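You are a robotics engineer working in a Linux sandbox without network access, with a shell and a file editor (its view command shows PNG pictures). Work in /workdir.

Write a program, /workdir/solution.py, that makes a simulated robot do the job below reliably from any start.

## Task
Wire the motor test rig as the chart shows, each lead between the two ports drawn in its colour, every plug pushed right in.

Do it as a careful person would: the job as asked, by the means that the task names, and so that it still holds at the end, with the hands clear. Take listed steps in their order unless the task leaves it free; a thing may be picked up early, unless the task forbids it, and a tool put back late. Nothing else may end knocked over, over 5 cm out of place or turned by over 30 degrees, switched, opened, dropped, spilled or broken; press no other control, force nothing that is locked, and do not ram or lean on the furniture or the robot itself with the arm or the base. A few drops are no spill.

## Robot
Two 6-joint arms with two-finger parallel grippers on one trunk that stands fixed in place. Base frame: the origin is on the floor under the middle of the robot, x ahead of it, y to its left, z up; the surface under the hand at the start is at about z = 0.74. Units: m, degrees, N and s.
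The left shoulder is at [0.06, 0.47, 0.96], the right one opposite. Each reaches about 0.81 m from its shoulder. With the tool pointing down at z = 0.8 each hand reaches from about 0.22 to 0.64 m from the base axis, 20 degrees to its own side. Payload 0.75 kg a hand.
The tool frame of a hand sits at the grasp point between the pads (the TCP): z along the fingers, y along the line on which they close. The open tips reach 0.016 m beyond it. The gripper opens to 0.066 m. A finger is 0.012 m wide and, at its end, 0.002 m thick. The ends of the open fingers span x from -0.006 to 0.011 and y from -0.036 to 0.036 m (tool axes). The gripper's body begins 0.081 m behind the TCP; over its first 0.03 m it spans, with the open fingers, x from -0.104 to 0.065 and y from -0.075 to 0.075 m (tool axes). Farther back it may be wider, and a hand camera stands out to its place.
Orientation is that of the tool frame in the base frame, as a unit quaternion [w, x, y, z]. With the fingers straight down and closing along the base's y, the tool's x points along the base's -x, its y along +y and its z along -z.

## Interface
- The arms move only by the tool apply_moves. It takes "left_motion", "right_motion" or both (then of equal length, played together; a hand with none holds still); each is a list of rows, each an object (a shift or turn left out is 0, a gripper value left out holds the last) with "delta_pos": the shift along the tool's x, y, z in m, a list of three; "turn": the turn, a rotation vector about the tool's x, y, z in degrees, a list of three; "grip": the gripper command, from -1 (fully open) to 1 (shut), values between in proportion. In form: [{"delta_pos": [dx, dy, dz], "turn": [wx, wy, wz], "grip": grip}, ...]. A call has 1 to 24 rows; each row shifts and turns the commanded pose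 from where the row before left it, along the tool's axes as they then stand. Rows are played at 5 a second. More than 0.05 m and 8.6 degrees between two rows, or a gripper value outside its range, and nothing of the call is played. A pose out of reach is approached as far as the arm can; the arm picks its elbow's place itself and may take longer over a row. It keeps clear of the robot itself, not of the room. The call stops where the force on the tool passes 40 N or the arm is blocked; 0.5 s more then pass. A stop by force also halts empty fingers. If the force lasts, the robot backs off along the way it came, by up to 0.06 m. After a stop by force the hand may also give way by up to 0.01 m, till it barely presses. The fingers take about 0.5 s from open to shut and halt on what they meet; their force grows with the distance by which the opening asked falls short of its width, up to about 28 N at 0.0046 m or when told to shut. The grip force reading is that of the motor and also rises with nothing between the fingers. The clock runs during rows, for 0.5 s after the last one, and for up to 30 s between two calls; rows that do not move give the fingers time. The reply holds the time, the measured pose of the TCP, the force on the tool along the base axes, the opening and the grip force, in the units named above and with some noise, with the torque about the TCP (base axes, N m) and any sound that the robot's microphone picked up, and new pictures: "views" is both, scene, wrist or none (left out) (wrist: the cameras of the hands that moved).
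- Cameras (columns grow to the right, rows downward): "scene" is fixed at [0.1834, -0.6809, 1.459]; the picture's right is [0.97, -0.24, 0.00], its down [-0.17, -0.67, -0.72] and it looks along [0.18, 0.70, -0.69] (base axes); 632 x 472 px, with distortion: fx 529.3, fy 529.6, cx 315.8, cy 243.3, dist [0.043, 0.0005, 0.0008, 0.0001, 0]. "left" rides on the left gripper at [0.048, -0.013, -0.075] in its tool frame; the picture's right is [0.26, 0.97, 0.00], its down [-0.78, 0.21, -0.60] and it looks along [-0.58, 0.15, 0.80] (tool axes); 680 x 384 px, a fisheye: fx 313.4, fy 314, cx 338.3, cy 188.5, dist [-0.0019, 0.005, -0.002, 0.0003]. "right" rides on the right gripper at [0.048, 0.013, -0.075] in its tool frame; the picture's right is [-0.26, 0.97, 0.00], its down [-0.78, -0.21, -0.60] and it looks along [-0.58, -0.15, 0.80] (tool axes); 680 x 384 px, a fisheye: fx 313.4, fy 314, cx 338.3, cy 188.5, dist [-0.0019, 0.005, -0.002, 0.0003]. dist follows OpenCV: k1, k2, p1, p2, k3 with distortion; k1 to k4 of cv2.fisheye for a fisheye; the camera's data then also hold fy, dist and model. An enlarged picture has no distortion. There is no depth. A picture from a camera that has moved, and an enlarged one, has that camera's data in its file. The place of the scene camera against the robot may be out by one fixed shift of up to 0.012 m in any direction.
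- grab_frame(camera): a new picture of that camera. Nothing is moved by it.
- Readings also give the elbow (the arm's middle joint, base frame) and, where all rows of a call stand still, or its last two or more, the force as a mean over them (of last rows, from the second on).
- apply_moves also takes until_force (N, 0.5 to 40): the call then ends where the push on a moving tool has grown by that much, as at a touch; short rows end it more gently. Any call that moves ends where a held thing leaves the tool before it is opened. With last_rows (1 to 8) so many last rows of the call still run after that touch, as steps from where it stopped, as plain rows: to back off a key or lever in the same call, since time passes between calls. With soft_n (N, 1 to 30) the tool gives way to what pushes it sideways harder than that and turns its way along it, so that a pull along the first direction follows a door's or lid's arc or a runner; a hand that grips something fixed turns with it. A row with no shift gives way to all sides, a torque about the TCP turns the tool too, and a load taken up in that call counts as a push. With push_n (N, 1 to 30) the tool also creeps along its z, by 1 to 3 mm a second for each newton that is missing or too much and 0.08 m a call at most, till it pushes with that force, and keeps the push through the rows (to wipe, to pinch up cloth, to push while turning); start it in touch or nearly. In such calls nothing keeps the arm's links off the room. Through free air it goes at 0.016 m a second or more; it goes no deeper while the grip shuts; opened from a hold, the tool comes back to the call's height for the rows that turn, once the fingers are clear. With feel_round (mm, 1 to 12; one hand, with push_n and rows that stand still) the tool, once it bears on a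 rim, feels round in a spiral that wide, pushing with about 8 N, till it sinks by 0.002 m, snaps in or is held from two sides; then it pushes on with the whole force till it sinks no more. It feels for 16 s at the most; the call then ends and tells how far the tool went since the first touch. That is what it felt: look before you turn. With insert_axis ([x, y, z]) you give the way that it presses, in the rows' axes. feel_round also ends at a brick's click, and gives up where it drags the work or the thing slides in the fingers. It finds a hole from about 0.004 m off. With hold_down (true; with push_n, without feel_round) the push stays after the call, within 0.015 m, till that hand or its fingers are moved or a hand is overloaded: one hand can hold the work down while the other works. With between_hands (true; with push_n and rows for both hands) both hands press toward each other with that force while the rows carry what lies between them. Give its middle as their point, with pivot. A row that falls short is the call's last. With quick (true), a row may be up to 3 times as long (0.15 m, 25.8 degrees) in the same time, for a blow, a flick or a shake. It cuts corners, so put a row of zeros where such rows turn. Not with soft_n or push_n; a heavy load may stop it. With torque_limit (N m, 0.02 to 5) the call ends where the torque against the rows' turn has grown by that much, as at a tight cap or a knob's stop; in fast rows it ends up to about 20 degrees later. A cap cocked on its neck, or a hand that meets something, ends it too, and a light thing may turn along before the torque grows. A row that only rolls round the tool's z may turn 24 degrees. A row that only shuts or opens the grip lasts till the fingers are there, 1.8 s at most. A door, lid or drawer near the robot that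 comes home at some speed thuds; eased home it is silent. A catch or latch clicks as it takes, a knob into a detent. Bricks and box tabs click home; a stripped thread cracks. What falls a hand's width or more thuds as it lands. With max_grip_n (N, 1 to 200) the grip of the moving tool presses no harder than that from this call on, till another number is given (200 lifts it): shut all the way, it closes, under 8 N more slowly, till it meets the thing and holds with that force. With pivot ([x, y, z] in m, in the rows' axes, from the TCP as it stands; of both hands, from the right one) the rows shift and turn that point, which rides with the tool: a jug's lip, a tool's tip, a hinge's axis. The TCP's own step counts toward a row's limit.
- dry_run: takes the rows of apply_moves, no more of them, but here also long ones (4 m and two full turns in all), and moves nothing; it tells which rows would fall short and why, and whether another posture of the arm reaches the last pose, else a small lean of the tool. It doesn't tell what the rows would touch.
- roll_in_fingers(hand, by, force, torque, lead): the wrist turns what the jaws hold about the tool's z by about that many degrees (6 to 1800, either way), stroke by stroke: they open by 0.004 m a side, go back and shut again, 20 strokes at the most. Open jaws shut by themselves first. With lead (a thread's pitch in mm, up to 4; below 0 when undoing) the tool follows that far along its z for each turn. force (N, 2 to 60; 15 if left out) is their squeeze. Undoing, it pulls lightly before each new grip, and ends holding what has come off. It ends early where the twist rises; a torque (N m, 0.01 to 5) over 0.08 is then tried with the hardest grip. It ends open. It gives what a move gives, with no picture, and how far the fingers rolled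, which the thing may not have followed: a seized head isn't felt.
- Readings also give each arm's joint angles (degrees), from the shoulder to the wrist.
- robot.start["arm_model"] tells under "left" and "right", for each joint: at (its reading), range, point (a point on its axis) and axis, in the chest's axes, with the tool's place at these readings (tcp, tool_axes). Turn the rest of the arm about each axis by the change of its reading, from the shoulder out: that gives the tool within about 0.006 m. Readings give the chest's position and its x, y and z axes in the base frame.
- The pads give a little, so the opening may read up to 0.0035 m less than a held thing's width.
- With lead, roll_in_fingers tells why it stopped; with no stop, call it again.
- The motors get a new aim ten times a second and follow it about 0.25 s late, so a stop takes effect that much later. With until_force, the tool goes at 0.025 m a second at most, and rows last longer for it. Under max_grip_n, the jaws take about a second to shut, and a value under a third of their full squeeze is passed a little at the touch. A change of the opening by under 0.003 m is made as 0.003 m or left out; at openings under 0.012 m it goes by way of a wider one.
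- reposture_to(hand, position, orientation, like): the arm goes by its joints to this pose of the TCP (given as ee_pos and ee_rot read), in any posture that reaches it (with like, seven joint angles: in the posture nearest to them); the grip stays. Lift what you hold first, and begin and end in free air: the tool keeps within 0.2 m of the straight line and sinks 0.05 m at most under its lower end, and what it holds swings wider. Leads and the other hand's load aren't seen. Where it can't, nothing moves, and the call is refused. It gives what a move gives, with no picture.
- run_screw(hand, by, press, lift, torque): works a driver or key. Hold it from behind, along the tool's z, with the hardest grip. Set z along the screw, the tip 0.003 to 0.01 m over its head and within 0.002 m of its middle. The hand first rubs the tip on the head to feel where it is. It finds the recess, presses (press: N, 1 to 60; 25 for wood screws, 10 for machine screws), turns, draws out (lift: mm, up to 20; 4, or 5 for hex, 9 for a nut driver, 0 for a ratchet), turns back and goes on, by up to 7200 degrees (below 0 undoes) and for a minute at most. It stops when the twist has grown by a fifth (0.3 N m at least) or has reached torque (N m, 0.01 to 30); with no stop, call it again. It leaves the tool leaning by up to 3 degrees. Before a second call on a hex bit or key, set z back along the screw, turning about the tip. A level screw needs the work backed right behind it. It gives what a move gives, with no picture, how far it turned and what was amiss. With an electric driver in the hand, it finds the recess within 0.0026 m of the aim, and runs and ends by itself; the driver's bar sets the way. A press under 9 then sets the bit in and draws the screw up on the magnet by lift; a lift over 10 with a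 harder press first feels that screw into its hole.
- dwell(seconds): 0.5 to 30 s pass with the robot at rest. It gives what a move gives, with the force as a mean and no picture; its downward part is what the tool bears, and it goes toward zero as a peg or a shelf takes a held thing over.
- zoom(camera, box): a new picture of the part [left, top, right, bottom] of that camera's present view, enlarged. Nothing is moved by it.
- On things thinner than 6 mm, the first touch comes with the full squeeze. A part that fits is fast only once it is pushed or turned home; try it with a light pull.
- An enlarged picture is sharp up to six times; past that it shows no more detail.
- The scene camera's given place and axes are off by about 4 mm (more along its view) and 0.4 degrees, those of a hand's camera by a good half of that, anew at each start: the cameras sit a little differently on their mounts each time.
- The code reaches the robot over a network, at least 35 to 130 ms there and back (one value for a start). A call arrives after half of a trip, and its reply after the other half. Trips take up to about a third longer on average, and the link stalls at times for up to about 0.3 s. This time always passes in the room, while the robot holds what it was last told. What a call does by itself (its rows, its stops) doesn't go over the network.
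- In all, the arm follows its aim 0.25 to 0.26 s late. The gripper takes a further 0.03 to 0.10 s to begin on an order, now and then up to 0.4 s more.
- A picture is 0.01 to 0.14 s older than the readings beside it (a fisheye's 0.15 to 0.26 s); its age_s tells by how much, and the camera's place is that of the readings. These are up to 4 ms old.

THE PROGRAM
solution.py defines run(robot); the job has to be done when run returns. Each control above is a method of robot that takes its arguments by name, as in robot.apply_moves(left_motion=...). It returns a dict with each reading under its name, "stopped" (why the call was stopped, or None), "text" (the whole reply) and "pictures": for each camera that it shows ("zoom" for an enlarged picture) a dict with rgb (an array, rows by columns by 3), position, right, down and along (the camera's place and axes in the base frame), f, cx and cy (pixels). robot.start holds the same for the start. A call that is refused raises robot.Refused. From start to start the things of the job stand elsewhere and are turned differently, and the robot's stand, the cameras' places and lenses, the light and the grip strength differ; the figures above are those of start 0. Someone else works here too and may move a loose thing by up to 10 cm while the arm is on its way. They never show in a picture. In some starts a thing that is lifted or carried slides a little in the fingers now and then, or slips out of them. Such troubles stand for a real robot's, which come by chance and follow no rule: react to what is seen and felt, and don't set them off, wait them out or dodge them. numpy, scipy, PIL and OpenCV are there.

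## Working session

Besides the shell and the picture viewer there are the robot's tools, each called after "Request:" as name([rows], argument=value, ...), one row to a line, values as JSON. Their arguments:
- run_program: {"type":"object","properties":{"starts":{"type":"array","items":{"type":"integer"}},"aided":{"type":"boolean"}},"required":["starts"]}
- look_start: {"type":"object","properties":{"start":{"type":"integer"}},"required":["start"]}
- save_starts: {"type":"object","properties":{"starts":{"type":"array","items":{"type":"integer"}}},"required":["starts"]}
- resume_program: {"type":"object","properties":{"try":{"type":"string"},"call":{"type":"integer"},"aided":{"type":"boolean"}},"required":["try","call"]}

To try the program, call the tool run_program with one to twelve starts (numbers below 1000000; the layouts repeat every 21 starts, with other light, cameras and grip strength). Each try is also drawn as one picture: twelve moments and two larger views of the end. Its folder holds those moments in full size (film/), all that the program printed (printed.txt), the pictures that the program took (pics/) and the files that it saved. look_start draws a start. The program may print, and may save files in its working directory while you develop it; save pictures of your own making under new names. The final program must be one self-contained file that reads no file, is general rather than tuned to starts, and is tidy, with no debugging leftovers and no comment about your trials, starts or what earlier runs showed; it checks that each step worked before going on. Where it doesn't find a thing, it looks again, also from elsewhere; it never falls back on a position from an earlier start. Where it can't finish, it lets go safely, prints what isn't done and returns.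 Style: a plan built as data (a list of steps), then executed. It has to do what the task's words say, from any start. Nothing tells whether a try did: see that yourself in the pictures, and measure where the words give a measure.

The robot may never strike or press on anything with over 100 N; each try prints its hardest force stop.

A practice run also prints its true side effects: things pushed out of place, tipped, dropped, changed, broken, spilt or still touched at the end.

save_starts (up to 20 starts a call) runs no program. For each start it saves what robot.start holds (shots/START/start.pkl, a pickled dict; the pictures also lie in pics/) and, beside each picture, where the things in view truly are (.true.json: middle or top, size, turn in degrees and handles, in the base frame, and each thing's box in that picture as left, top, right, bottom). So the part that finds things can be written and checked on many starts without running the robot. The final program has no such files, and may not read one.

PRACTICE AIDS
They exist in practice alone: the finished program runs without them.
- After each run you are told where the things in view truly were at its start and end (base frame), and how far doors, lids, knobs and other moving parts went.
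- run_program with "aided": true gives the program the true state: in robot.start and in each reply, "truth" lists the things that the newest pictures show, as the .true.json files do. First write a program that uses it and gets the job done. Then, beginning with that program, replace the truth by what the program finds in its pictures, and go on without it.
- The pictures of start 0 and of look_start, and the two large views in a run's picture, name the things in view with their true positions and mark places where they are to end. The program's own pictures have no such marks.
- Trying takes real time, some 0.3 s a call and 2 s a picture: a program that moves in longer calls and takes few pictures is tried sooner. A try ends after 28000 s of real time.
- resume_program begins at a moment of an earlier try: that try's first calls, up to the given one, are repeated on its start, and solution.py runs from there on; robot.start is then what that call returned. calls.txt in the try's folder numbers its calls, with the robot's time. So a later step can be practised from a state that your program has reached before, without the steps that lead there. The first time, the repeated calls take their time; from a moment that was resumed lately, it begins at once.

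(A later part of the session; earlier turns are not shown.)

Request:
run_program(starts=[3,4,5,6])

```text
start 3: the program ran to its end; ended at 920 s after 553 calls; force stops 0; side effects: none; picture: runs/015_start3/film.png
truly, at the start (base frame, m): red test lead middle [0.294, 0.349, 0.743]; red plug middle [0.394, 0.426, 0.746], turned -66.0 degrees; red plug middle [0.414, 0.366, 0.746], turned -65.0 degrees; black test lead middle [0.343, 0.173, 0.743]; black plug middle [0.456, 0.218, 0.746], turned -80.0 degrees; black plug middle [0.466, 0.165, 0.746], turned -80.0 degrees; white test lead middle [0.361, -0.087, 0.743]; white plug middle [0.467, -0.026, 0.746], turned -73.0 degrees; white plug middle [0.483, -0.077, 0.746], turned -73.0 degrees; yellow test lead middle [0.361, 0.315, 0.744]; yellow plug middle [0.463, 0.323, 0.746], turned -111.0 degrees; yellow plug middle [0.49, 0.264, 0.746], turned -105.0 degrees; blue test lead middle [0.273, -0.261, 0.743]; blue plug middle [0.359, -0.173, 0.746], turned -57.0 degrees; blue plug middle [0.388, -0.218, 0.746], turned -57.0 degrees; green test lead middle [0.327, 0.083, 0.743]
truly, at the end (base frame, m): red test lead middle [0.42, 0.261, 0.765]; red plug middle [0.527, 0.365, 0.785], turned -90.0 degrees; red plug middle [0.526, 0.155, 0.785], turned -90.0 degrees; black test lead middle [0.42, 0.224, 0.762]; black plug middle [0.527, 0.325, 0.785], turned -90.0 degrees; black plug middle [0.527, 0.122, 0.785], turned -90.0 degrees; white test lead middle [0.488, 0.2, 0.766]; white plug middle [0.526, 0.089, 0.785], turned -90.0 degrees; white plug middle [0.525, 0.23, 0.785], turned -90.0 degrees; yellow test lead middle [0.433, -0.024, 0.77]; yellow plug middle [0.527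, -0.092, 0.785], turned -90.0 degrees; yellow plug middle [0.527, 0.056, 0.785], turned -90.0 degrees; blue test lead middle [0.416, -0.071, 0.768]; blue plug middle [0.527, 0.023, 0.785], turned -90.0 degrees; blue plug middle [0.527, -0.158, 0.785], turned -90.0 degrees; green test lead middle [0.412, -0.068, 0.761]
seated [0, 1, 2, 3, 4, 5, 6, 7, 8, 9, 10, 11]

start 4: the program ran to its end; ended at 1012 s after 588 calls; force stops 0; side effects: none; picture: runs/015_start4/film.png
truly, at the start (base frame, m): red test lead middle [0.312, 0.325, 0.743]; red plug middle [0.425, 0.277, 0.746], turned -126.0 degrees; red plug middle [0.394, 0.233, 0.746], turned -126.0 degrees; black test lead middle [0.319, 0.063, 0.744]; black plug middle [0.441, 0.074, 0.746], turned -98.0 degrees; black plug middle [0.434, 0.02, 0.746], turned -98.0 degrees; white test lead middle [0.303, -0.178, 0.743]; white plug middle [0.424, -0.186, 0.746], turned -107.0 degrees; white plug middle [0.409, -0.238, 0.746], turned -107.0 degrees; yellow test lead middle [0.354, 0.125, 0.743]; yellow plug middle [0.454, 0.195, 0.746], turned -68.0 degrees; yellow plug middle [0.475, 0.145, 0.746], turned -68.0 degrees; blue test lead middle [0.48, -0.353, 0.743]; blue plug middle [0.595, -0.397, 0.746], turned -124.0 degrees; blue plug middle [0.565, -0.442, 0.746], turned -124.0 degrees; green test lead middle [0.345, -0.063, 0.743]
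truly, at the end (base frame, m): red test lead middle [0.437, 0.111, 0.78]; red plug middle [0.527, 0.005, 0.785], turned -90.0 degrees; red plug middle [0.527, 0.215, 0.785], turned -90.0 degrees; black test lead middle [0.428, 0.08, 0.767]; black plug middle [0.527, -0.028, 0.785], turned -90.0 degrees; black plug middle [0.527, 0.175, 0.785], turned 110.0 degrees; white test lead middle [0.413, 0.003, 0.766]; white plug middle [0.526, 0.08, 0.785], turned -90.0 degrees; white plug middle [0.526, -0.061, 0.785], turned -90.0 degrees; yellow test lead middle [0.413, -0.168, 0.763]; yellow plug middle [0.526, -0.094, 0.785], turned -90.0 degrees; yellow plug middle [0.527, -0.242, 0.785], turned -90.0 degrees; blue test lead middle [0.415, -0.217, 0.767]; blue plug middle [0.526, -0.127, 0.785], turned -90.0 degrees; blue plug middle [0.525, -0.308, 0.785], turned -90.0 degrees; green test lead middle [0.412, -0.217, 0.762]
seated [0, 1, 2, 3, 4, 5, 6, 7, 8, 9, 10, 11]

start 5: the program ran to its end; ended at 960 s after 585 calls; force stops 0; side effects: none; picture: runs/015_start5/film.png
truly, at the start (base frame, m): red test lead middle [0.334, 0.391, 0.743]; red plug middle [0.456, 0.409, 0.746], turned -94.0 degrees; red plug middle [0.452, 0.355, 0.746], turned -94.0 degrees; black test lead middle [0.366, 0.175, 0.743]; black plug middle [0.485, 0.207, 0.746], turned -88.0 degrees; black plug middle [0.487, 0.153, 0.746], turned -88.0 degrees; white test lead middle [0.311, -0.135, 0.744]; white plug middle [0.41, -0.064, 0.746], turned -69.0 degrees; white plug middle [0.431, -0.114, 0.746], turned -68.0 degrees; yellow test lead middle [0.344, 0.29, 0.743]; yellow plug middle [0.465, 0.311, 0.746], turned -93.0 degrees; yellow plug middle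 [0.462, 0.257, 0.746], turned -93.0 degrees; blue test lead middle [0.365, -0.181, 0.743]; blue plug middle [0.484, -0.211, 0.746], turned -116.0 degrees; blue plug middle [0.46, -0.259, 0.746], turned -116.0 degrees; green test lead middle [0.364, -0.03, 0.743]
truly, at the end (base frame, m): red test lead middle [0.42, 0.26, 0.766]; red plug middle [0.526, 0.365, 0.785], turned -90.0 degrees; red plug middle [0.527, 0.155, 0.785], turned -90.0 degrees; black test lead middle [0.42, 0.224, 0.763]; black plug middle [0.527, 0.325, 0.785], turned -90.0 degrees; black plug middle [0.527, 0.122, 0.785], turned -90.0 degrees; white test lead middle [0.413, 0.16, 0.763]; white plug middle [0.526, 0.23, 0.785], turned -90.0 degrees; white plug middle [0.526, 0.089, 0.785], turned -90.0 degrees; yellow test lead middle [0.422, -0.019, 0.779]; yellow plug middle [0.526, -0.092, 0.785], turned -44.0 degrees; yellow plug middle [0.526, 0.056, 0.785], turned -90.0 degrees; blue test lead middle [0.416, -0.068, 0.766]; blue plug middle [0.527, -0.158, 0.785], turned -90.0 degrees; green test lead middle [0.412, -0.067, 0.762]; green plug middle [0.527, -0.01, 0.785], turned -90.0 degrees
seated [0, 1, 2, 3, 4, 5, 6, 7, 8, 9, 10, 11]

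start 6: the program ran to its end; ended at 968 s after 566 calls; force stops 0; side effects: none; picture: runs/015_start6/film.png
truly, at the start (base frame, m): red test lead middle [0.37, 0.358, 0.743]; red plug middle [0.492, 0.344, 0.746], turned -109.0 degrees; red plug middle [0.474, 0.293, 0.746], turned -109.0 degrees; black test lead middle [0.326, 0.052, 0.743]; black plug middle [0.454, 0.05, 0.746], turned -101.0 degrees; black plug middle [0.431, 0.004, 0.746], turned -99.0 degrees; white test lead middle [0.355, -0.156, 0.743]; white plug middle [0.477, -0.16, 0.746], turned -105.0 degrees; white plug middle [0.463, -0.213, 0.746], turned -105.0 degrees; yellow test lead middle [0.3, 0.135, 0.743]; yellow plug middle [0.414, 0.18, 0.746], turned -81.0 degrees; yellow plug middle [0.422, 0.127, 0.746], turned -81.0 degrees; blue test lead middle [0.376, -0.362, 0.743]; blue plug middle [0.496, -0.336, 0.746], turned -91.0 degrees; blue plug middle [0.495, -0.39, 0.746], turned -91.0 degrees; green test lead middle [0.323, -0.055, 0.743]
truly, at the end (base frame, m): red test lead middle [0.42, 0.16, 0.765]; red plug middle [0.527, 0.265, 0.785], turned -90.0 degrees; red plug middle [0.527, 0.055, 0.785], turned -90.0 degrees; black test lead middle [0.42, 0.123, 0.763]; black plug middle [0.527, 0.225, 0.785], turned -90.0 degrees; black plug middle [0.527, 0.022, 0.785], turned -90.0 degrees; white test lead middle [0.415, 0.051, 0.765]; white plug middle [0.526, 0.13, 0.785], turned 7.0 degrees; white plug middle [0.526, -0.011, 0.785], turned -90.0 degrees; yellow test lead middle [0.413, -0.118, 0.766]; yellow plug middle [0.527, -0.044, 0.785], turned 90.0 degrees; yellow plug middle [0.527, -0.192, 0.785], turned -90.0 degrees; blue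 test lead middle [0.414, -0.166, 0.767]; blue plug middle [0.527, -0.077, 0.785], turned -90.0 degrees; blue plug middle [0.524, -0.258, 0.785], turned -90.0 degrees; green test lead middle [0.412, -0.169, 0.763]
seated [0, 1, 2, 3, 4, 5, 6, 7, 8, 9, 10, 11]
```

```bash
cd /workdir && python3 summ.py 015 600 && wc -l src/*.py dev.py && cat build.sh
```

```text
015_start3 end 919.9 s, 174 pics, 552 calls seated 12
   bla: *13x2 | whi: P@37 *13 M@51 s3 *13 | gre: *13 AFRESH@82 pop@85 bad@85 *13x2 | yel: s4 *13x2 | red: *13x2 | blu: *16 bad@154 *16
015_start4 end 1012.0 s, 188 pics, 587 calls seated 12
   bla: *16 gone@30x7 AFRESH@43 pop@46 bad@50 *16 M@59 *16 | whi: *13 M@82 *13 | gre: *16 *13 | yel: P@113 *16 *13 | red: *16 *13 | blu: *13 *16
015_start5 end 959.4 s, 178 pics, 584 calls seated 12
   bla: *16 *13 | whi: P@36 s4 bad@45 *13x2 | gre: *16 AFRESH@82 pop@85 bad@86 *13x2 | yel: SLIP@107 s1 *13 M@117 bad@125 *22 | red: *13x2 | blu: *16 *13
015_start6 end 967.9 s, 171 pics, 565 calls seated 12
   yel: P@21x2 *13 *19 | bla: *13 *16 | red: *13 SILENT@79 iOUT-3.8@80 *16 | whi: *13 s1 *16 | gre: s4 *22 AFRESH@119 pop@122 bad@124 *22 *16 | blu: *16 SILENT@159
  168 src/a_base.py
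  442 src/b_view.py
  310 src/c_arm.py
   36 src/d_chart.py
  672 src/e_job.py
   29 src/f_plan.py
   82 dev.py
 1739 total
#!/bin/bash
cd /workdir; cat src/[a-f]_*.py "$@" > solution.py; python3 -m py_compile solution.py && wc -l solution.py
```

```bash
cd /workdir && cat src/a_base.py src/b_view.py
```

```text
"""Wire the motor test rig as its chart shows.

The hand cameras do all the seeing. The rings round the ports serve as landmarks, from
which the rig's place and the arms' joint errors are estimated together. Each plug is
found by its colour and outline, gripped by its body, measured in the fingers, lined up
with its port by sight and pushed home. Lengths are in m, angles in radians unless a
name or comment says degrees; a pose is a 4 x 4 matrix.
"""
import itertools
from collections import Counter
from dataclasses import dataclass, replace

import cv2
import numpy as np

X, Y, Z = np.eye(3)
TABLE = 0.74
COLOURS = ("red", "black", "white", "yellow", "green", "blue")

# The ports from left to right: name, distance to the right of the controller's middle,
# colour of the box.
PORTS = (
    ("SUPPLY +", -0.293, "white"), ("SUPPLY -", -0.253, "white"), ("THROTTLE OUT", -0.158, "yellow"),
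    ("CONTROLLER +", -0.0825, "blue"), ("CONTROLLER -", -0.0495, "blue"), ("CONTROLLER IN", -0.0165, "blue"),
    ("CONTROLLER A", 0.0165, "blue"), ("CONTROLLER B", 0.0495, "blue"), ("CONTROLLER C", 0.0825, "blue"),
    ("MOTOR U", 0.165, "dark"), ("MOTOR V", 0.198, "dark"), ("MOTOR W", 0.231, "dark"),
)
PORT_ACROSS = np.array([port[1] for port in PORTS])
PORT_HEIGHT = TABLE + 0.045
RING_RADIUS = 0.008

# A plug's frame sits in the middle of its body, with x along the pin.
BODY_HALF_LENGTH = 0.014
BODY_HALF_WIDTH = 0.006
BODY_ROUNDING = 0.002
SLEEVE_LENGTH = 0.010

# Outline of a fingertip (tool frame, from the inner face of the +y finger): up the front
# edge, across the end, and up the outer rear edge.
FINGER_EDGES = np.array([
    [[-0.0161, 0.004, -0.024], [-0.0017, 0.0, 0.0158]],
    [[-0.0017, 0.0, 0.0158], [0.008, 0.0, 0.016]],
    [[0.008, 0.002, 0.016], [0.013, 0.013, -0.009]],
])
FULL_OPENING = 0.066


class Setback(Exception):
    """A step did not work; it may be tried again."""


# ---------------------------------------------------------------- geometry

def unit(v):
    return v / np.linalg.norm(v, axis=-1, keepdims=True)


def ramp(x, zero, one):
    return np.clip((x - zero) / (one - zero), 0, 1)


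def rotation(vector):
    return cv2.Rodrigues(np.asarray(vector, float))[0]


def rotation_vector(matrix):
    axis = 0.5 * np.array([matrix[2, 1] - matrix[1, 2], matrix[0, 2] - matrix[2, 0], matrix[1, 0] - matrix[0, 1]])
    sine, cosine = np.linalg.norm(axis), (np.trace(matrix) - 1) / 2
    if cosine < -0.99:
        return cv2.Rodrigues(np.ascontiguousarray(matrix))[0].ravel()
    return axis * np.arctan2(sine, cosine) / max(sine, 1e-15)


def about(axis, degrees):
    return rotation(axis * np.radians(degrees))


def pose(position=(0, 0, 0), axes=np.eye(3)):
    result = np.eye(4)
    result[:3, :3], result[:3, 3] = axes, position
    return result


def pose_from_reading(position, quaternion):
    sine = np.linalg.norm(quaternion[1:])
    angle = 2 * np.arctan2(sine, quaternion[0])
    return pose(position, rotation(np.array(quaternion[1:]) * angle / max(sine, 1e-15)))


def quaternion_of(frame):
    turn = rotation_vector(frame[:3, :3])
    angle = np.linalg.norm(turn)
    return [float(np.cos(angle / 2)), *(turn * np.sin(angle / 2) / max(angle, 1e-15)).tolist()]


def inverse(frame):
    return pose(-frame[:3, :3].T @ frame[:3, 3], frame[:3, :3].T)


def placed(frame, points):
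    return np.asarray(points) @ frame[:3, :3].T + frame[:3, 3]


def shifted(frame, shift):
    return pose(frame[:3, 3] + shift, frame[:3, :3])


def difference(target, frame):
    """Shift and turn (base axes) that take a frame to the target."""
    return np.r_[target[:3, 3] - frame[:3, 3], rotation_vector(target[:3, :3] @ frame[:3, :3].T)]


def nudged(frame, step):
    return pose(frame[:3, 3] + step[:3], rotation(step[3:]) @ frame[:3, :3])


def distance(a, b):
    return np.linalg.norm(a[:3, 3] - b[:3, 3])


def leaning(pitch):
    """Tool axes with the fingers down, leaning towards +x by so many degrees."""
    return about(Y, -pitch) @ np.diag([-1.0, 1.0, -1.0])


def grid(first, second, reach_first, reach_second, step):
    a, b = np.meshgrid(np.arange(-reach_first, reach_first + 1e-9, step),
                       np.arange(-reach_second, reach_second + 1e-9, step))
    return a.reshape(-1, 1) * first + b.reshape(-1, 1) * second


def outline(eye, corners, radius, step):
    """Silhouette of a rounded convex solid: points on it and their outward normals."""
    ahead = unit(corners.mean(0) - eye)
    side = unit(np.cross(ahead, [0.3, 0.5, 0.1]))
    flat = (corners - eye) @ np.c_[side, np.cross(ahead, side)] / ((corners - eye) @ ahead)[:, None]
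    hull = corners[cv2.convexHull(flat.astype(np.float32) * 1000, returnPoints=False)[:, 0]]
    following = np.roll(hull, -1, 0)
    sight = unit(hull - eye)
    normals = unit(np.cross(following - eye, hull - eye))
    before = np.roll(normals, 1, 0)
    round_corner = np.cross(sight, before)
    lengths = np.linalg.norm(np.cross(following - hull, sight), axis=1)
    bends = np.arccos(np.clip((normals * before).sum(1), -1, 1))
    points, outward = [], []
    for i in range(len(hull)):
        count = round(lengths[i] / step)
        t = (np.arange(count)[:, None] + 0.5) / max(count, 1)
        points.append(hull[i] + t * (following[i] - hull[i]))
        outward.append(np.tile(normals[i], (count, 1)))
        count = round(1.5 * bends[i] * radius / step)
        t = (np.arange(count)[:, None] + 0.5) / max(count, 1) * bends[i]
        points.append(np.tile(hull[i], (count, 1)))
        outward.append(before[i] * np.cos(t) + round_corner[i] * np.sin(t))
    outward = np.concatenate(outward)
    return np.concatenate(points) + outward * radius, outward


def robust_solution(rows, offsets, weights, scale, prior, prior_offset):
    """Least squares that gives little weight to offsets more than `scale` off the fit."""
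    solution = np.zeros(rows.shape[1])
    for widen in (4, 2, 1, 1, 1, 1):
        kept = weights / (1 + ((offsets - rows @ solution) / (scale * widen)) ** 2) ** 2
        information = rows.T @ (rows * kept[:, None])
        solution = np.linalg.solve(information + prior, rows.T @ (kept * offsets) + prior @ prior_offset)
    return solution, information


# ---------------------------------------------------------------- pictures

class View:
    """A picture of a hand camera, with the pose and opening of the hand that took it."""

    def __init__(self, picture, tool, mount, opening):
        self.rgb = picture["rgb"]
        self.focal = np.array([picture["f"], picture.get("fy", picture["f"])])
        self.middle = np.array([picture["cx"], picture["cy"]])
        self.lens = np.array(picture["dist"]) if picture.get("model") == "fisheye" else None
        self.mount, self.opening = mount, opening
        self.set_tool(tool)
        self.smooth = cv2.GaussianBlur(self.rgb.astype(np.float32), (0, 0), 0.8)
        self.lab = cv2.cvtColor(self.smooth / 255, cv2.COLOR_RGB2Lab)
        self.cues = {}

    def set_tool(self, tool):
        self.tool = tool
        camera = tool @ self.mount
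        self.eye, self.axes = camera[:3, 3], camera[:3, :3]

    def project(self, points):
        local = (np.asarray(points) - self.eye) @ self.axes
        if self.lens is None:
            flat = local[..., :2] / np.maximum(local[..., 2:], 1e-3)
        else:
            radius = np.hypot(local[..., 0], local[..., 1]) + 1e-12
            angle = np.arctan2(radius, local[..., 2])
            bent = angle * np.polyval(np.r_[self.lens[::-1], 1], angle ** 2)
            flat = local[..., :2] * (bent / radius)[..., None]
        return flat * self.focal + self.middle

    def sample(self, points, image):
        pixels = self.project(points).astype(np.float32)
        count = pixels.size // 2
        table = np.zeros((count // 1024 + 1, 1024, 2), np.float32)
        table.reshape(-1, 2)[:count] = pixels.reshape(-1, 2)
        values = cv2.remap(image, table, None, cv2.INTER_LINEAR, borderMode=cv2.BORDER_REPLICATE)
        return values.reshape((-1,) + image.shape[2:])[:count].reshape(pixels.shape[:-1] + image.shape[2:])

    def pixel_size(self, point):
        return np.linalg.norm(point - self.eye) / self.focal[0]

    def finger_edges(self):
        """For each finger: its edges and the outward normals of the planes of sight through them."""
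        for side in (1, -1):
            edges = placed(self.tool, (FINGER_EDGES + Y * self.opening / 2) * [1, side, 1])
            normals = unit(np.cross(edges[:, 0] - self.eye, edges[:, 1] - self.eye))
            within = (edges[0, 0] + edges[2, 1]) / 2 - self.eye
            yield edges, -normals * np.sign(normals @ within)[:, None]

    def shows(self, points, margin=0.006):
        """Which points lie in the picture and clear of the fingers by that angle."""
        pixels, sight = self.project(points), unit(points - self.eye)
        seen = (pixels > 3).all(-1) & (pixels < np.array(self.rgb.shape[1::-1]) - 4).all(-1)
        seen &= sight @ self.axes[:, 2] > 0.5
        for _, normals in self.finger_edges():
            seen &= (sight @ normals.T).max(-1) > margin
        return seen

    def table_colour(self):
        spots = grid(X, Y, 0.12, 0.2, 0.004) + [self.tool[0, 3] - 0.03, self.tool[1, 3], TABLE]
        colours = self.sample(spots[self.shows(spots, 0.03)], self.smooth) + 3
        colours = colours[colours.min(1) > 0.62 * colours.max(1)]
        if len(colours) < 20:
            return np.full(3, 160.0)
        light = colours.sum(1)
        return np.median(colours[light >= 0.6 * np.percentile(light, 85)], 0)

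    def cue(self, name):
        """An image that is about 1 higher on things of that colour than on the table."""
        if not self.cues:
            relative = (self.smooth + 3) / self.table_colour().astype(np.float32)
            r, g, b = cv2.split(relative)
            top = np.maximum(np.maximum(r, g), b)
            light, scale = np.log((r + g + b) / 3), top + 0.08
            warmth = (g - b) / np.maximum(r - b, 0.02)
            self.cues = {
                "red": ramp((r - g) / scale, 0.15, 0.4) * ramp(warmth, 0.45, 0.25),
                "yellow": ramp((np.minimum(r, g) - b) / scale, 0.08, 0.28) * ramp(warmth, 0.4, 0.6),
                "green": ramp((g - np.maximum(r, b)) / scale, 0.08, 0.28),
                "blue": ramp((b - r) / scale, 0.15, 0.45) * ramp((b - g) / scale, 0.0, 0.15),
                "white": light / 0.3,
                "black": -light / 0.5,
                "brass": ramp((r - b) / scale, 0.1, 0.35) * ramp(warmth, 0.2, 0.4),
                "plain": ramp((top - np.minimum(np.minimum(r, g), b)) / scale, 0.4, 0.22),
            }
        return self.cues[name]

    def edge_offsets(self, points, normals, span, contrast=None):
        """How far along each normal the sharpest edge lies, and its step in colour.

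        `contrast(inside, outside)` rates from 0 to 1 how well a pair of places suits the edge sought.
        """
        pixel = self.pixel_size(points.mean(0))
        step = max(span / 20, 0.5 * pixel)
        count = int(span / step) + 3
        places = points[:, None] + normals[:, None] * (np.arange(-count, count + 1) * step)[:, None]
        colours = self.sample(places, self.lab) * [1, 1.5, 1.5]
        slope = np.linalg.norm(colours[:, 2:] - colours[:, :-2], axis=-1)
        rated = slope
        if contrast:
            apart = normals[:, None] * max(2 * pixel, 1.5 * step)
            rated = slope * contrast(places[:, 1:-1] - apart, places[:, 1:-1] + apart)
        row = np.arange(len(points))
        best = rated[:, 2:-2].argmax(1) + 2
        strength = rated[row, best] * max(1, pixel / step)
        best += np.stack([slope[row, best + k] for k in (-1, 0, 1)]).argmax(0) - 1
        low, peak, high = (slope[row, best + k] for k in (-1, 0, 1))
        fraction = np.clip(0.5 * (low - high) / np.minimum(low - 2 * peak + high, -1e-6), -1, 1)
        return (best + 1 - count + fraction) * step, strength


def camera_offset(view):
    """Where the camera truly sits against the open fingers: a shift in the tool frame, or None."""
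    nominal, shade = view.mount, -np.log(view.lab[..., 0] + 5)
    shift = np.zeros(3)

    def darker_inside(inside, outside):
        return ramp(view.sample(inside, shade) - view.sample(outside, shade), 0, 0.4)

    for span in (0.007, 0.005, 0.003, 0.0015, 0.001):
        t = np.linspace(0.12, 0.88, 14)[:, None]
        lines = [(a + t * (b - a), np.tile(normal, (len(t), 1)))
                 for edges, normals in view.finger_edges() for (a, b), normal in zip(edges, normals)]
        points, normals = map(np.concatenate, zip(*lines))
        offsets, _ = view.edge_offsets(points, normals, span, darker_inside)
        rows = -normals @ view.tool[:3, :3]
        change, _ = robust_solution(rows, offsets, np.ones(len(rows)), span / 3, np.eye(3) * 0.01, -shift)
        shift += change
        view.mount = shifted(nominal, shift)
        view.set_tool(view.tool)
    return shift if np.mean(np.abs(offsets - rows @ change) < 0.0005) > 0.75 else None


# ---------------------------------------------------------------- plugs

@dataclass
class Sighting:
    pose: np.ndarray
    score: float


def pin_size(colour):
    """Length and radius of the pin; the signal lead has a smaller one."""
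    return (0.014, 0.00175) if colour == "white" else (0.016, 0.002)


def pin_tip(colour):
    return X * (BODY_HALF_LENGTH + pin_size(colour)[0])


def plug_solids(eye, plug, colour, step):
    """Silhouettes of the body, pin, sleeve and start of the cord."""
    length, radius = pin_size(colour)
    half = np.array([BODY_HALF_LENGTH, BODY_HALF_WIDTH, BODY_HALF_WIDTH]) - BODY_ROUNDING
    turn = np.linspace(0, 2 * np.pi, 12, endpoint=False)
    circle, rear = np.c_[0 * turn, np.cos(turn), np.sin(turn)], -X * BODY_HALF_LENGTH
    solids = (
        (np.array(list(itertools.product((-1, 1), repeat=3))) * half, BODY_ROUNDING),
        (np.array([-rear, -rear + X * (length - radius)]), radius),
        (np.r_[rear + 0.0043 * circle, rear - X * SLEEVE_LENGTH + 0.0027 * circle], 0.0),
        (np.array([rear, rear - X * 0.025]), 0.0022),
    )
    return [outline(eye, placed(plug, corners), rounding, step) for corners, rounding in solids]


def clear_of(eye, solids, points, margin):
    clear = np.ones(points.shape[:-1], bool)
    for _, normals in solids:
        clear &= ((points - eye) @ normals.T).max(-1) > margin
    return clear


def plug_outline(view, plug, colour, step=0.0008):
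    """The visible outline of a plug: points, normals and the part (0 body, 1 pin, 2 sleeve)."""
    solids = plug_solids(view.eye, plug, colour, step)
    parts = []
    for i, (points, normals) in enumerate(solids[:3]):
        kept = clear_of(view.eye, solids[:i] + solids[i + 1:], points, 0.0005) & view.shows(points)
        parts.append((points[kept], normals[kept], np.full(kept.sum(), i)))
    return map(np.concatenate, zip(*parts))


def fit_plug(view, colour, guess, spread, spans=(0.0025, 0.002, 0.0015, 0.001, 0.0007)):
    """Fit the plug's outline to the edges in the picture.

    `spread` is how far it may be from the guess, along and about its own axes. The score is
    the share of the outline that has an edge.
    """
    own_axes = np.kron(np.eye(2), guess[:3, :3])
    pixel = view.pixel_size(guess[:3, 3])
    prior = own_axes @ np.diag((max(0.0004, 2 * pixel) / np.array(spread)) ** 2) @ own_axes.T
    plug = guess
    for span in spans:
        span = max(span, 2.5 * pixel)
        points, normals, part = plug_outline(view, plug, colour)
        if len(points) < 25:
            return Sighting(plug, 0.0)

        def contrast(inside, outside):
            body, pin = (view.sample(inside, view.cue(name)) - view.sample(outside, view.cue(name))
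                         for name in (colour, "brass"))
            if colour in ("white", "black"):
                body = 2 * np.maximum(body, -0.25 * body)
            return ramp(np.where(part[:, None] == 1, pin, body), -0.1, 0.5)

        offsets, strength = view.edge_offsets(points, normals, span, contrast)
        weights = ramp(strength, 0.5, 4) * np.where(part == 2, 0.4, 1)
        rows = np.c_[normals, np.cross(points - plug[:3, 3], normals)]
        step, _ = robust_solution(rows, offsets, weights, span / 3, prior, difference(guess, plug))
        plug = nudged(plug, step)
    matched = (np.abs(offsets - rows @ step) < max(0.0003, pixel)) & (strength > 1.5)
    return Sighting(plug, matched.mean())


def plug_spots(view, colour, centre, reach):
    """Places on the table where a patch of the colour is about as wide as a plug."""
    count = round(2 * reach / 0.001) + 1
    spots = (grid(X, Y, reach, reach, 0.001) + [centre[0], centre[1], TABLE + BODY_HALF_WIDTH]).reshape(count, count, 3)
    seen = view.shows(spots, 0.015) & (unit(spots - view.eye)[..., 2] < -0.35)
    cue = np.where(seen, view.sample(spots, view.cue(colour)), -1).astype(np.float32)
    if colour in ("white", "black"):
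        cue[~seen] = 9
        disc = cv2.getStructuringElement(cv2.MORPH_ELLIPSE, (35, 35))
        cue = cv2.morphologyEx(cue, cv2.MORPH_TOPHAT, disc) * view.sample(spots, view.cue("plain"))
    found = []
    for level in (0.4, 0.8):
        depth = cv2.distanceTransform(((cue > level) & seen).astype(np.uint8), cv2.DIST_L2, 5)
        depth = cv2.GaussianBlur(depth, (0, 0), 3)
        for i, j in np.argwhere((depth == cv2.dilate(depth, np.ones((13, 13)))) & (depth > 2.3) & (depth < 13)):
            if all(np.linalg.norm(spots[i, j] - other) > 0.008 for other in found):
                found.append(spots[i, j])
    return found


def match_plug(view, colour, spot, headings, shifts):
    """The best of these headings and shifts for a plug that lies flat near the spot."""
    sight = spot - view.eye
    smear = sight * [1, 1, 0] / abs(sight[2]) * (BODY_HALF_WIDTH - 0.001)
    along, across = np.array([-0.009, -0.003, 0.003, 0.009]), np.array([-0.0048, 0.0048])
    sides = [(np.c_[along, 0 * along + s * BODY_HALF_WIDTH], s * Y) for s in (1, -1)]
    sides += [(np.c_[0 * across + s * BODY_HALF_LENGTH, across], s * X) for s in (1, -1)]
    best = Sighting(None, -1.0)
    for heading in headings:
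        axes = about(Z, heading)

        def mean(points, name):
            return view.sample(spot + shifts[:, None] + points, view.cue(name)).mean(1)

        def on_axis(*positions):
            return np.outer(positions, axes[:, 0])

        steps = []
        for edge, normal in sides:
            normal = axes @ normal
            edge = edge @ axes[:, :2].T + smear * np.sign(smear @ normal)
            steps.append(np.clip(mean(edge - 0.0025 * normal, colour) - mean(edge + 0.0025 * normal, colour), -1, 1))
        fill = mean(on_axis(-0.01, -0.005, 0, 0.005, 0.01), "plain" if colour in ("white", "black") else colour)
        pin = mean(on_axis(0.021, 0.024, 0.026), "brass") - mean(on_axis(0.034, 0.038), "brass")
        cord = np.clip(mean(on_axis(-0.022, -0.028, -0.034), colour) - mean(on_axis(0.034, 0.038), colour), -1, 1)
        scores = fill * (0.4 * np.mean(steps, 0) + 0.2 * np.minimum(*steps[:2]) + 0.25 * pin + 0.15 * cord)
        if scores.max() > best.score:
            best = Sighting(pose(spot + shifts[scores.argmax()], axes), scores.max())
    return best


def heading_of(frame):
    return np.degrees(np.arctan2(frame[1, 0], frame[0, 0]))


LYING_SPREAD = (0.005, 0.005, 0.003, 0.12, 0.08, 0.2)


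def fit_lying_plug(view, colour, flat):
    """Fit a plug that lies at about that pose, on the table or tilted on a cord."""
    best = fit_plug(view, colour, flat, LYING_SPREAD)
    if 0.3 < best.score < 0.72:
        raised = shifted(flat, (view.eye - flat[:3, 3]) * 0.003 / (view.eye[2] - flat[2, 3]))
        for tilt in (about(Y, 0), about(Y, 13), about(Y, -13), about(X, 25), about(X, -25)):
            other = fit_plug(view, colour, raised @ pose(axes=tilt), LYING_SPREAD)
            if other.score - 0.05 > best.score:
                best = Sighting(other.pose, other.score - 0.05)
    return best


def find_plugs(view, colour, spots):
    """The plugs of that colour at these spots, best first. The outline decides which end is the pin."""
    found = []
    for spot in spots:
        first = match_plug(view, colour, spot, range(0, 360, 15), grid(X, Y, 0.008, 0.008, 0.002))
        for turn in (0, 180) if first.score > 0.25 else ():
            rough = match_plug(view, colour, first.pose[:3, 3], heading_of(first.pose) + turn + np.arange(-9, 10, 3),
                               grid(X, Y, 0.002, 0.002, 0.001))
            fitted = fit_lying_plug(view, colour, rough.pose)
            found.append(Sighting(fitted.pose, 0.7 * fitted.score + 0.3 * rough.score))
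    distinct = []
    for plug in sorted(found, key=lambda plug: -plug.score):
        if all(distance(plug.pose, other.pose) > 0.011 for other in distinct):
            distinct.append(plug)
    return distinct


class Clutter:
    """A map of the cords and plugs that lie on the table round a point."""
    REACH, CELL = 0.16, 0.001

    def __init__(self, view, centre, colours=COLOURS):
        self.middle = np.array(centre[:2])
        count = round(2 * self.REACH / self.CELL) + 1
        spots = (grid(X, Y, self.REACH, self.REACH, self.CELL) + [*self.middle, TABLE + 0.002]).reshape(count, count, 3)
        seen = view.shows(spots, 0.02)
        things = np.zeros((count, count), bool)
        for colour in colours:
            cue = view.sample(spots, view.cue(colour))
            if colour in ("white", "black"):
                disc = cv2.getStructuringElement(cv2.MORPH_ELLIPSE, (19, 19))
                ridge = cv2.morphologyEx(np.where(seen, cue, 9).astype(np.float32), cv2.MORPH_TOPHAT, disc)
                usual = cv2.medianBlur(np.clip(128 + 25 * cue, 0, 255).astype(np.uint8), 41) / 25 - 128 / 25
                cue = 0.55 * np.minimum(ridge, cue - usual) * view.sample(spots, view.cue("plain"))
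            things |= cue > 0.5
        self.map = np.where(seen, cv2.morphologyEx(things.astype(np.uint8), cv2.MORPH_OPEN, np.ones((2, 2))), 0.15)

    def share(self, plug, along, across):
        """The covered share of two strips, left and right of a plug's axis, between these bounds."""
        strip = grid(X, Y, np.ptp(along) / 2, np.ptp(across) / 2, 0.0015) + [np.mean(along), np.mean(across), 0]
        points = placed(plug, np.r_[strip, strip * [1, -1, 1]])
        cells = ((points[:, :2] - self.middle + self.REACH) / self.CELL).round().astype(int)
        cells = np.clip(cells, 0, len(self.map) - 1)
        return self.map[cells[:, 1], cells[:, 0]].mean()

    def round_plug(self, place):
        """How much would be in the way of a plug laid at about that place and of fingers beside it."""
        return self.share(place, (-0.02, 0.024), (0, 0.021)) + self.share(place, (-0.036, 0.04), (0, 0.039))


# ---------------------------------------------------------------- port rings

def ring_candidates(view):
    """Ring-like patches on upright planes ahead: (score, direction, box colour, is it red)."""
    radius = np.hypot(*np.mgrid[-14:15, -14:15])
    bands = [((radius >= a) & (radius <= b)).astype(np.float32) for a, b in ((0, 1.5), (4, 6.6), (9.8, 11.5))]
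    y, z = np.meshgrid(np.arange(0.6, -0.45, -0.001), np.arange(0.86, 0.71, -0.001))
    found = []
    for x in (0.44, 0.47, 0.5, 0.535, 0.57, 0.61):
        points = np.stack([0 * y + x, y, z], -1)
        colours = view.sample(points, view.lab)
        hole, ring, panel = (cv2.filter2D(colours, -1, band / band.sum()) for band in bands)
        unevenness = sum(cv2.filter2D((colours ** 2).sum(-1), -1, band / band.sum()) - (mean ** 2).sum(-1)
                         for band, mean in zip(bands[1:], (ring, panel)))
        holed = np.maximum(ramp((ring - hole)[..., 0] / (ring[..., 0] + 5), 0, 0.15), (panel - ring)[..., 0] > 5)
        score = np.linalg.norm(ring - panel, axis=-1) / np.sqrt(np.maximum(unevenness, 0) + 6) * holed
        score *= view.shows(points) & (unit(points - view.eye)[..., 0] > 0.4)
        for i, j in np.argwhere((score == cv2.dilate(score, np.ones((9, 9)))) & (score > 2.8)):
            light, _, yellowness = panel[i, j]
            box = "blue" if yellowness < -10 else "yellow" if yellowness > 30 else "white" if light > 50 else "dark"
            found.append((score[i, j], unit(points[i, j] - view.eye), box, ring[i, j, 1] > 20))
    distinct = []
    for candidate in sorted(found, key=lambda candidate: -candidate[0]):
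        if all(np.linalg.norm(candidate[1] - other[1]) > 0.025 for other in distinct):
            distinct.append(candidate)
    return distinct[:18]


def find_port_row(view, expected, tolerance):
    """Match the row of ports to the ring-like patches: their places, not far off the expected ones, or None."""
    candidates = ring_candidates(view)
    if len(candidates) < 4:
        return None
    sight = np.array([candidate[1] for candidate in candidates])
    worth = np.array([[min(score, 5) * (box == port_box) * (red == name.endswith("+")) for name, _, port_box in PORTS]
                      for score, _, box, red in candidates])
    guesses = [(a, i, b, j, turn) for (a, i), (b, j) in itertools.product(np.argwhere(worth > 0), repeat=2)
               if j > i and sight[a] @ sight[b] < 0.999 for turn in range(-16, 17, 2)]
    if not guesses:
        return None
    a, i, b, j, turn = np.array(guesses).T
    normal = unit(np.cross(sight[a], sight[b]))
    along = np.c_[np.sin(np.radians(turn)), -np.cos(np.radians(turn)), 0 * turn]
    tilt = (along * normal).sum(1)
    along = unit(along - normal * tilt[:, None])
    reach = ((np.cross(sight[b], along) * normal).sum(1) * (PORT_ACROSS[j] - PORT_ACROSS[i])
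             / (np.cross(sight[a], sight[b]) * normal).sum(1))
    rows = (sight[a] * reach[:, None])[:, None] + (PORT_ACROSS - PORT_ACROSS[i][:, None])[..., None] * along[:, None]
    rows = rows[(np.abs(tilt) < 0.17) & (reach > 0) & (np.abs(view.eye[2] + rows[:, 5, 2] - PORT_HEIGHT) < 0.05)]
    nearest = np.linalg.norm(expected - view.eye, axis=1).argmin()
    rows = rows[np.linalg.norm(np.cross(unit(rows[:, nearest]), expected[nearest] - view.eye), axis=1) < tolerance]
    if not len(rows):
        return None
    miss = np.sqrt(np.maximum((rows ** 2).sum(-1, keepdims=True) - (rows @ sight.T) ** 2, 0))
    support = (worth.T * ramp(miss, 0.005, 0.001)).max(2).sum(1)
    return view.eye + rows[support.argmax()] if support.max() > 22 else None


def measure_ring(view, centre, axes, search, solids=()):
    """Find a port's ring near that place, on a panel with these axes: centre and covariance, or None."""
    turn = np.linspace(0, 2 * np.pi, 90, endpoint=False)
    spokes = np.outer(np.cos(turn), axes[:, 1]) + np.outer(np.sin(turn), axes[:, 2])
    sight = unit(centre - view.eye)
    pixel = view.pixel_size(centre)
    blur = pixel / max(sight @ axes[:, 0], 0.1)
    if blur > 0.0022:
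        return None

    def visible(points):
        return view.shows(points, 0.01) & clear_of(view.eye, solids, points, 0.001)

    shifts = grid(axes[:, 1], axes[:, 2], search, search, 0.0005)
    rim = centre + shifts[:, None] + spokes[::2] * RING_RADIUS
    apart = spokes[::2] * max(0.0007, 1.2 * blur)
    seen = visible(rim)[..., None]
    steps = (view.sample(rim - apart, view.lab) - view.sample(rim + apart, view.lab)) * seen
    mean = steps.sum(1) / np.maximum(seen.sum(1), 1)
    scatter = (((steps - mean[:, None]) * seen) ** 2).sum((1, 2)) / np.maximum(seen.sum((1, 2)), 1)
    score = np.linalg.norm(mean, axis=1) / np.sqrt(scatter + 16) * np.sqrt(seen.mean((1, 2)))
    if score.max() < 0.7:
        return None
    start = centre = centre + shifts[score.argmax()]
    tint = view.lab @ (unit(mean[score.argmax()]) / np.linalg.norm(mean[score.argmax()])).astype(np.float32)

    def contrast(inside, outside):
        return ramp(view.sample(inside, tint) - view.sample(outside, tint), 0, 0.6)

    for span in (0.0015, 0.001, 0.0007):
        span = max(span, 2 * pixel)
        points = centre + spokes * RING_RADIUS
        seen = visible(points)
        if seen.mean() < 0.3:
            return None
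        normals = unit(np.cross(np.cross(axes[:, 0], spokes[seen]), points[seen] - view.eye))
        offsets, strength = view.edge_offsets(points[seen], normals, span, contrast)
        shift, information = robust_solution(normals, offsets, ramp(strength, 0.3, 2), span / 3,
                                             np.eye(3) * (pixel / 0.01) ** 2, start - centre)
        centre = centre + shift
    matched = np.abs(offsets - normals @ shift) < max(0.0002, 0.7 * pixel)
    if matched.mean() < 0.7 or matched.sum() < 25:
        return None
    floor = np.eye(3) * (0.0001 ** 2 + (0.15 * pixel) ** 2)
    floor += np.outer(sight, sight) * (0.008 * np.linalg.norm(centre - view.eye)) ** 2
    return centre, np.linalg.inv(information + 1e-6 * np.eye(3)) * pixel ** 2 + floor
```

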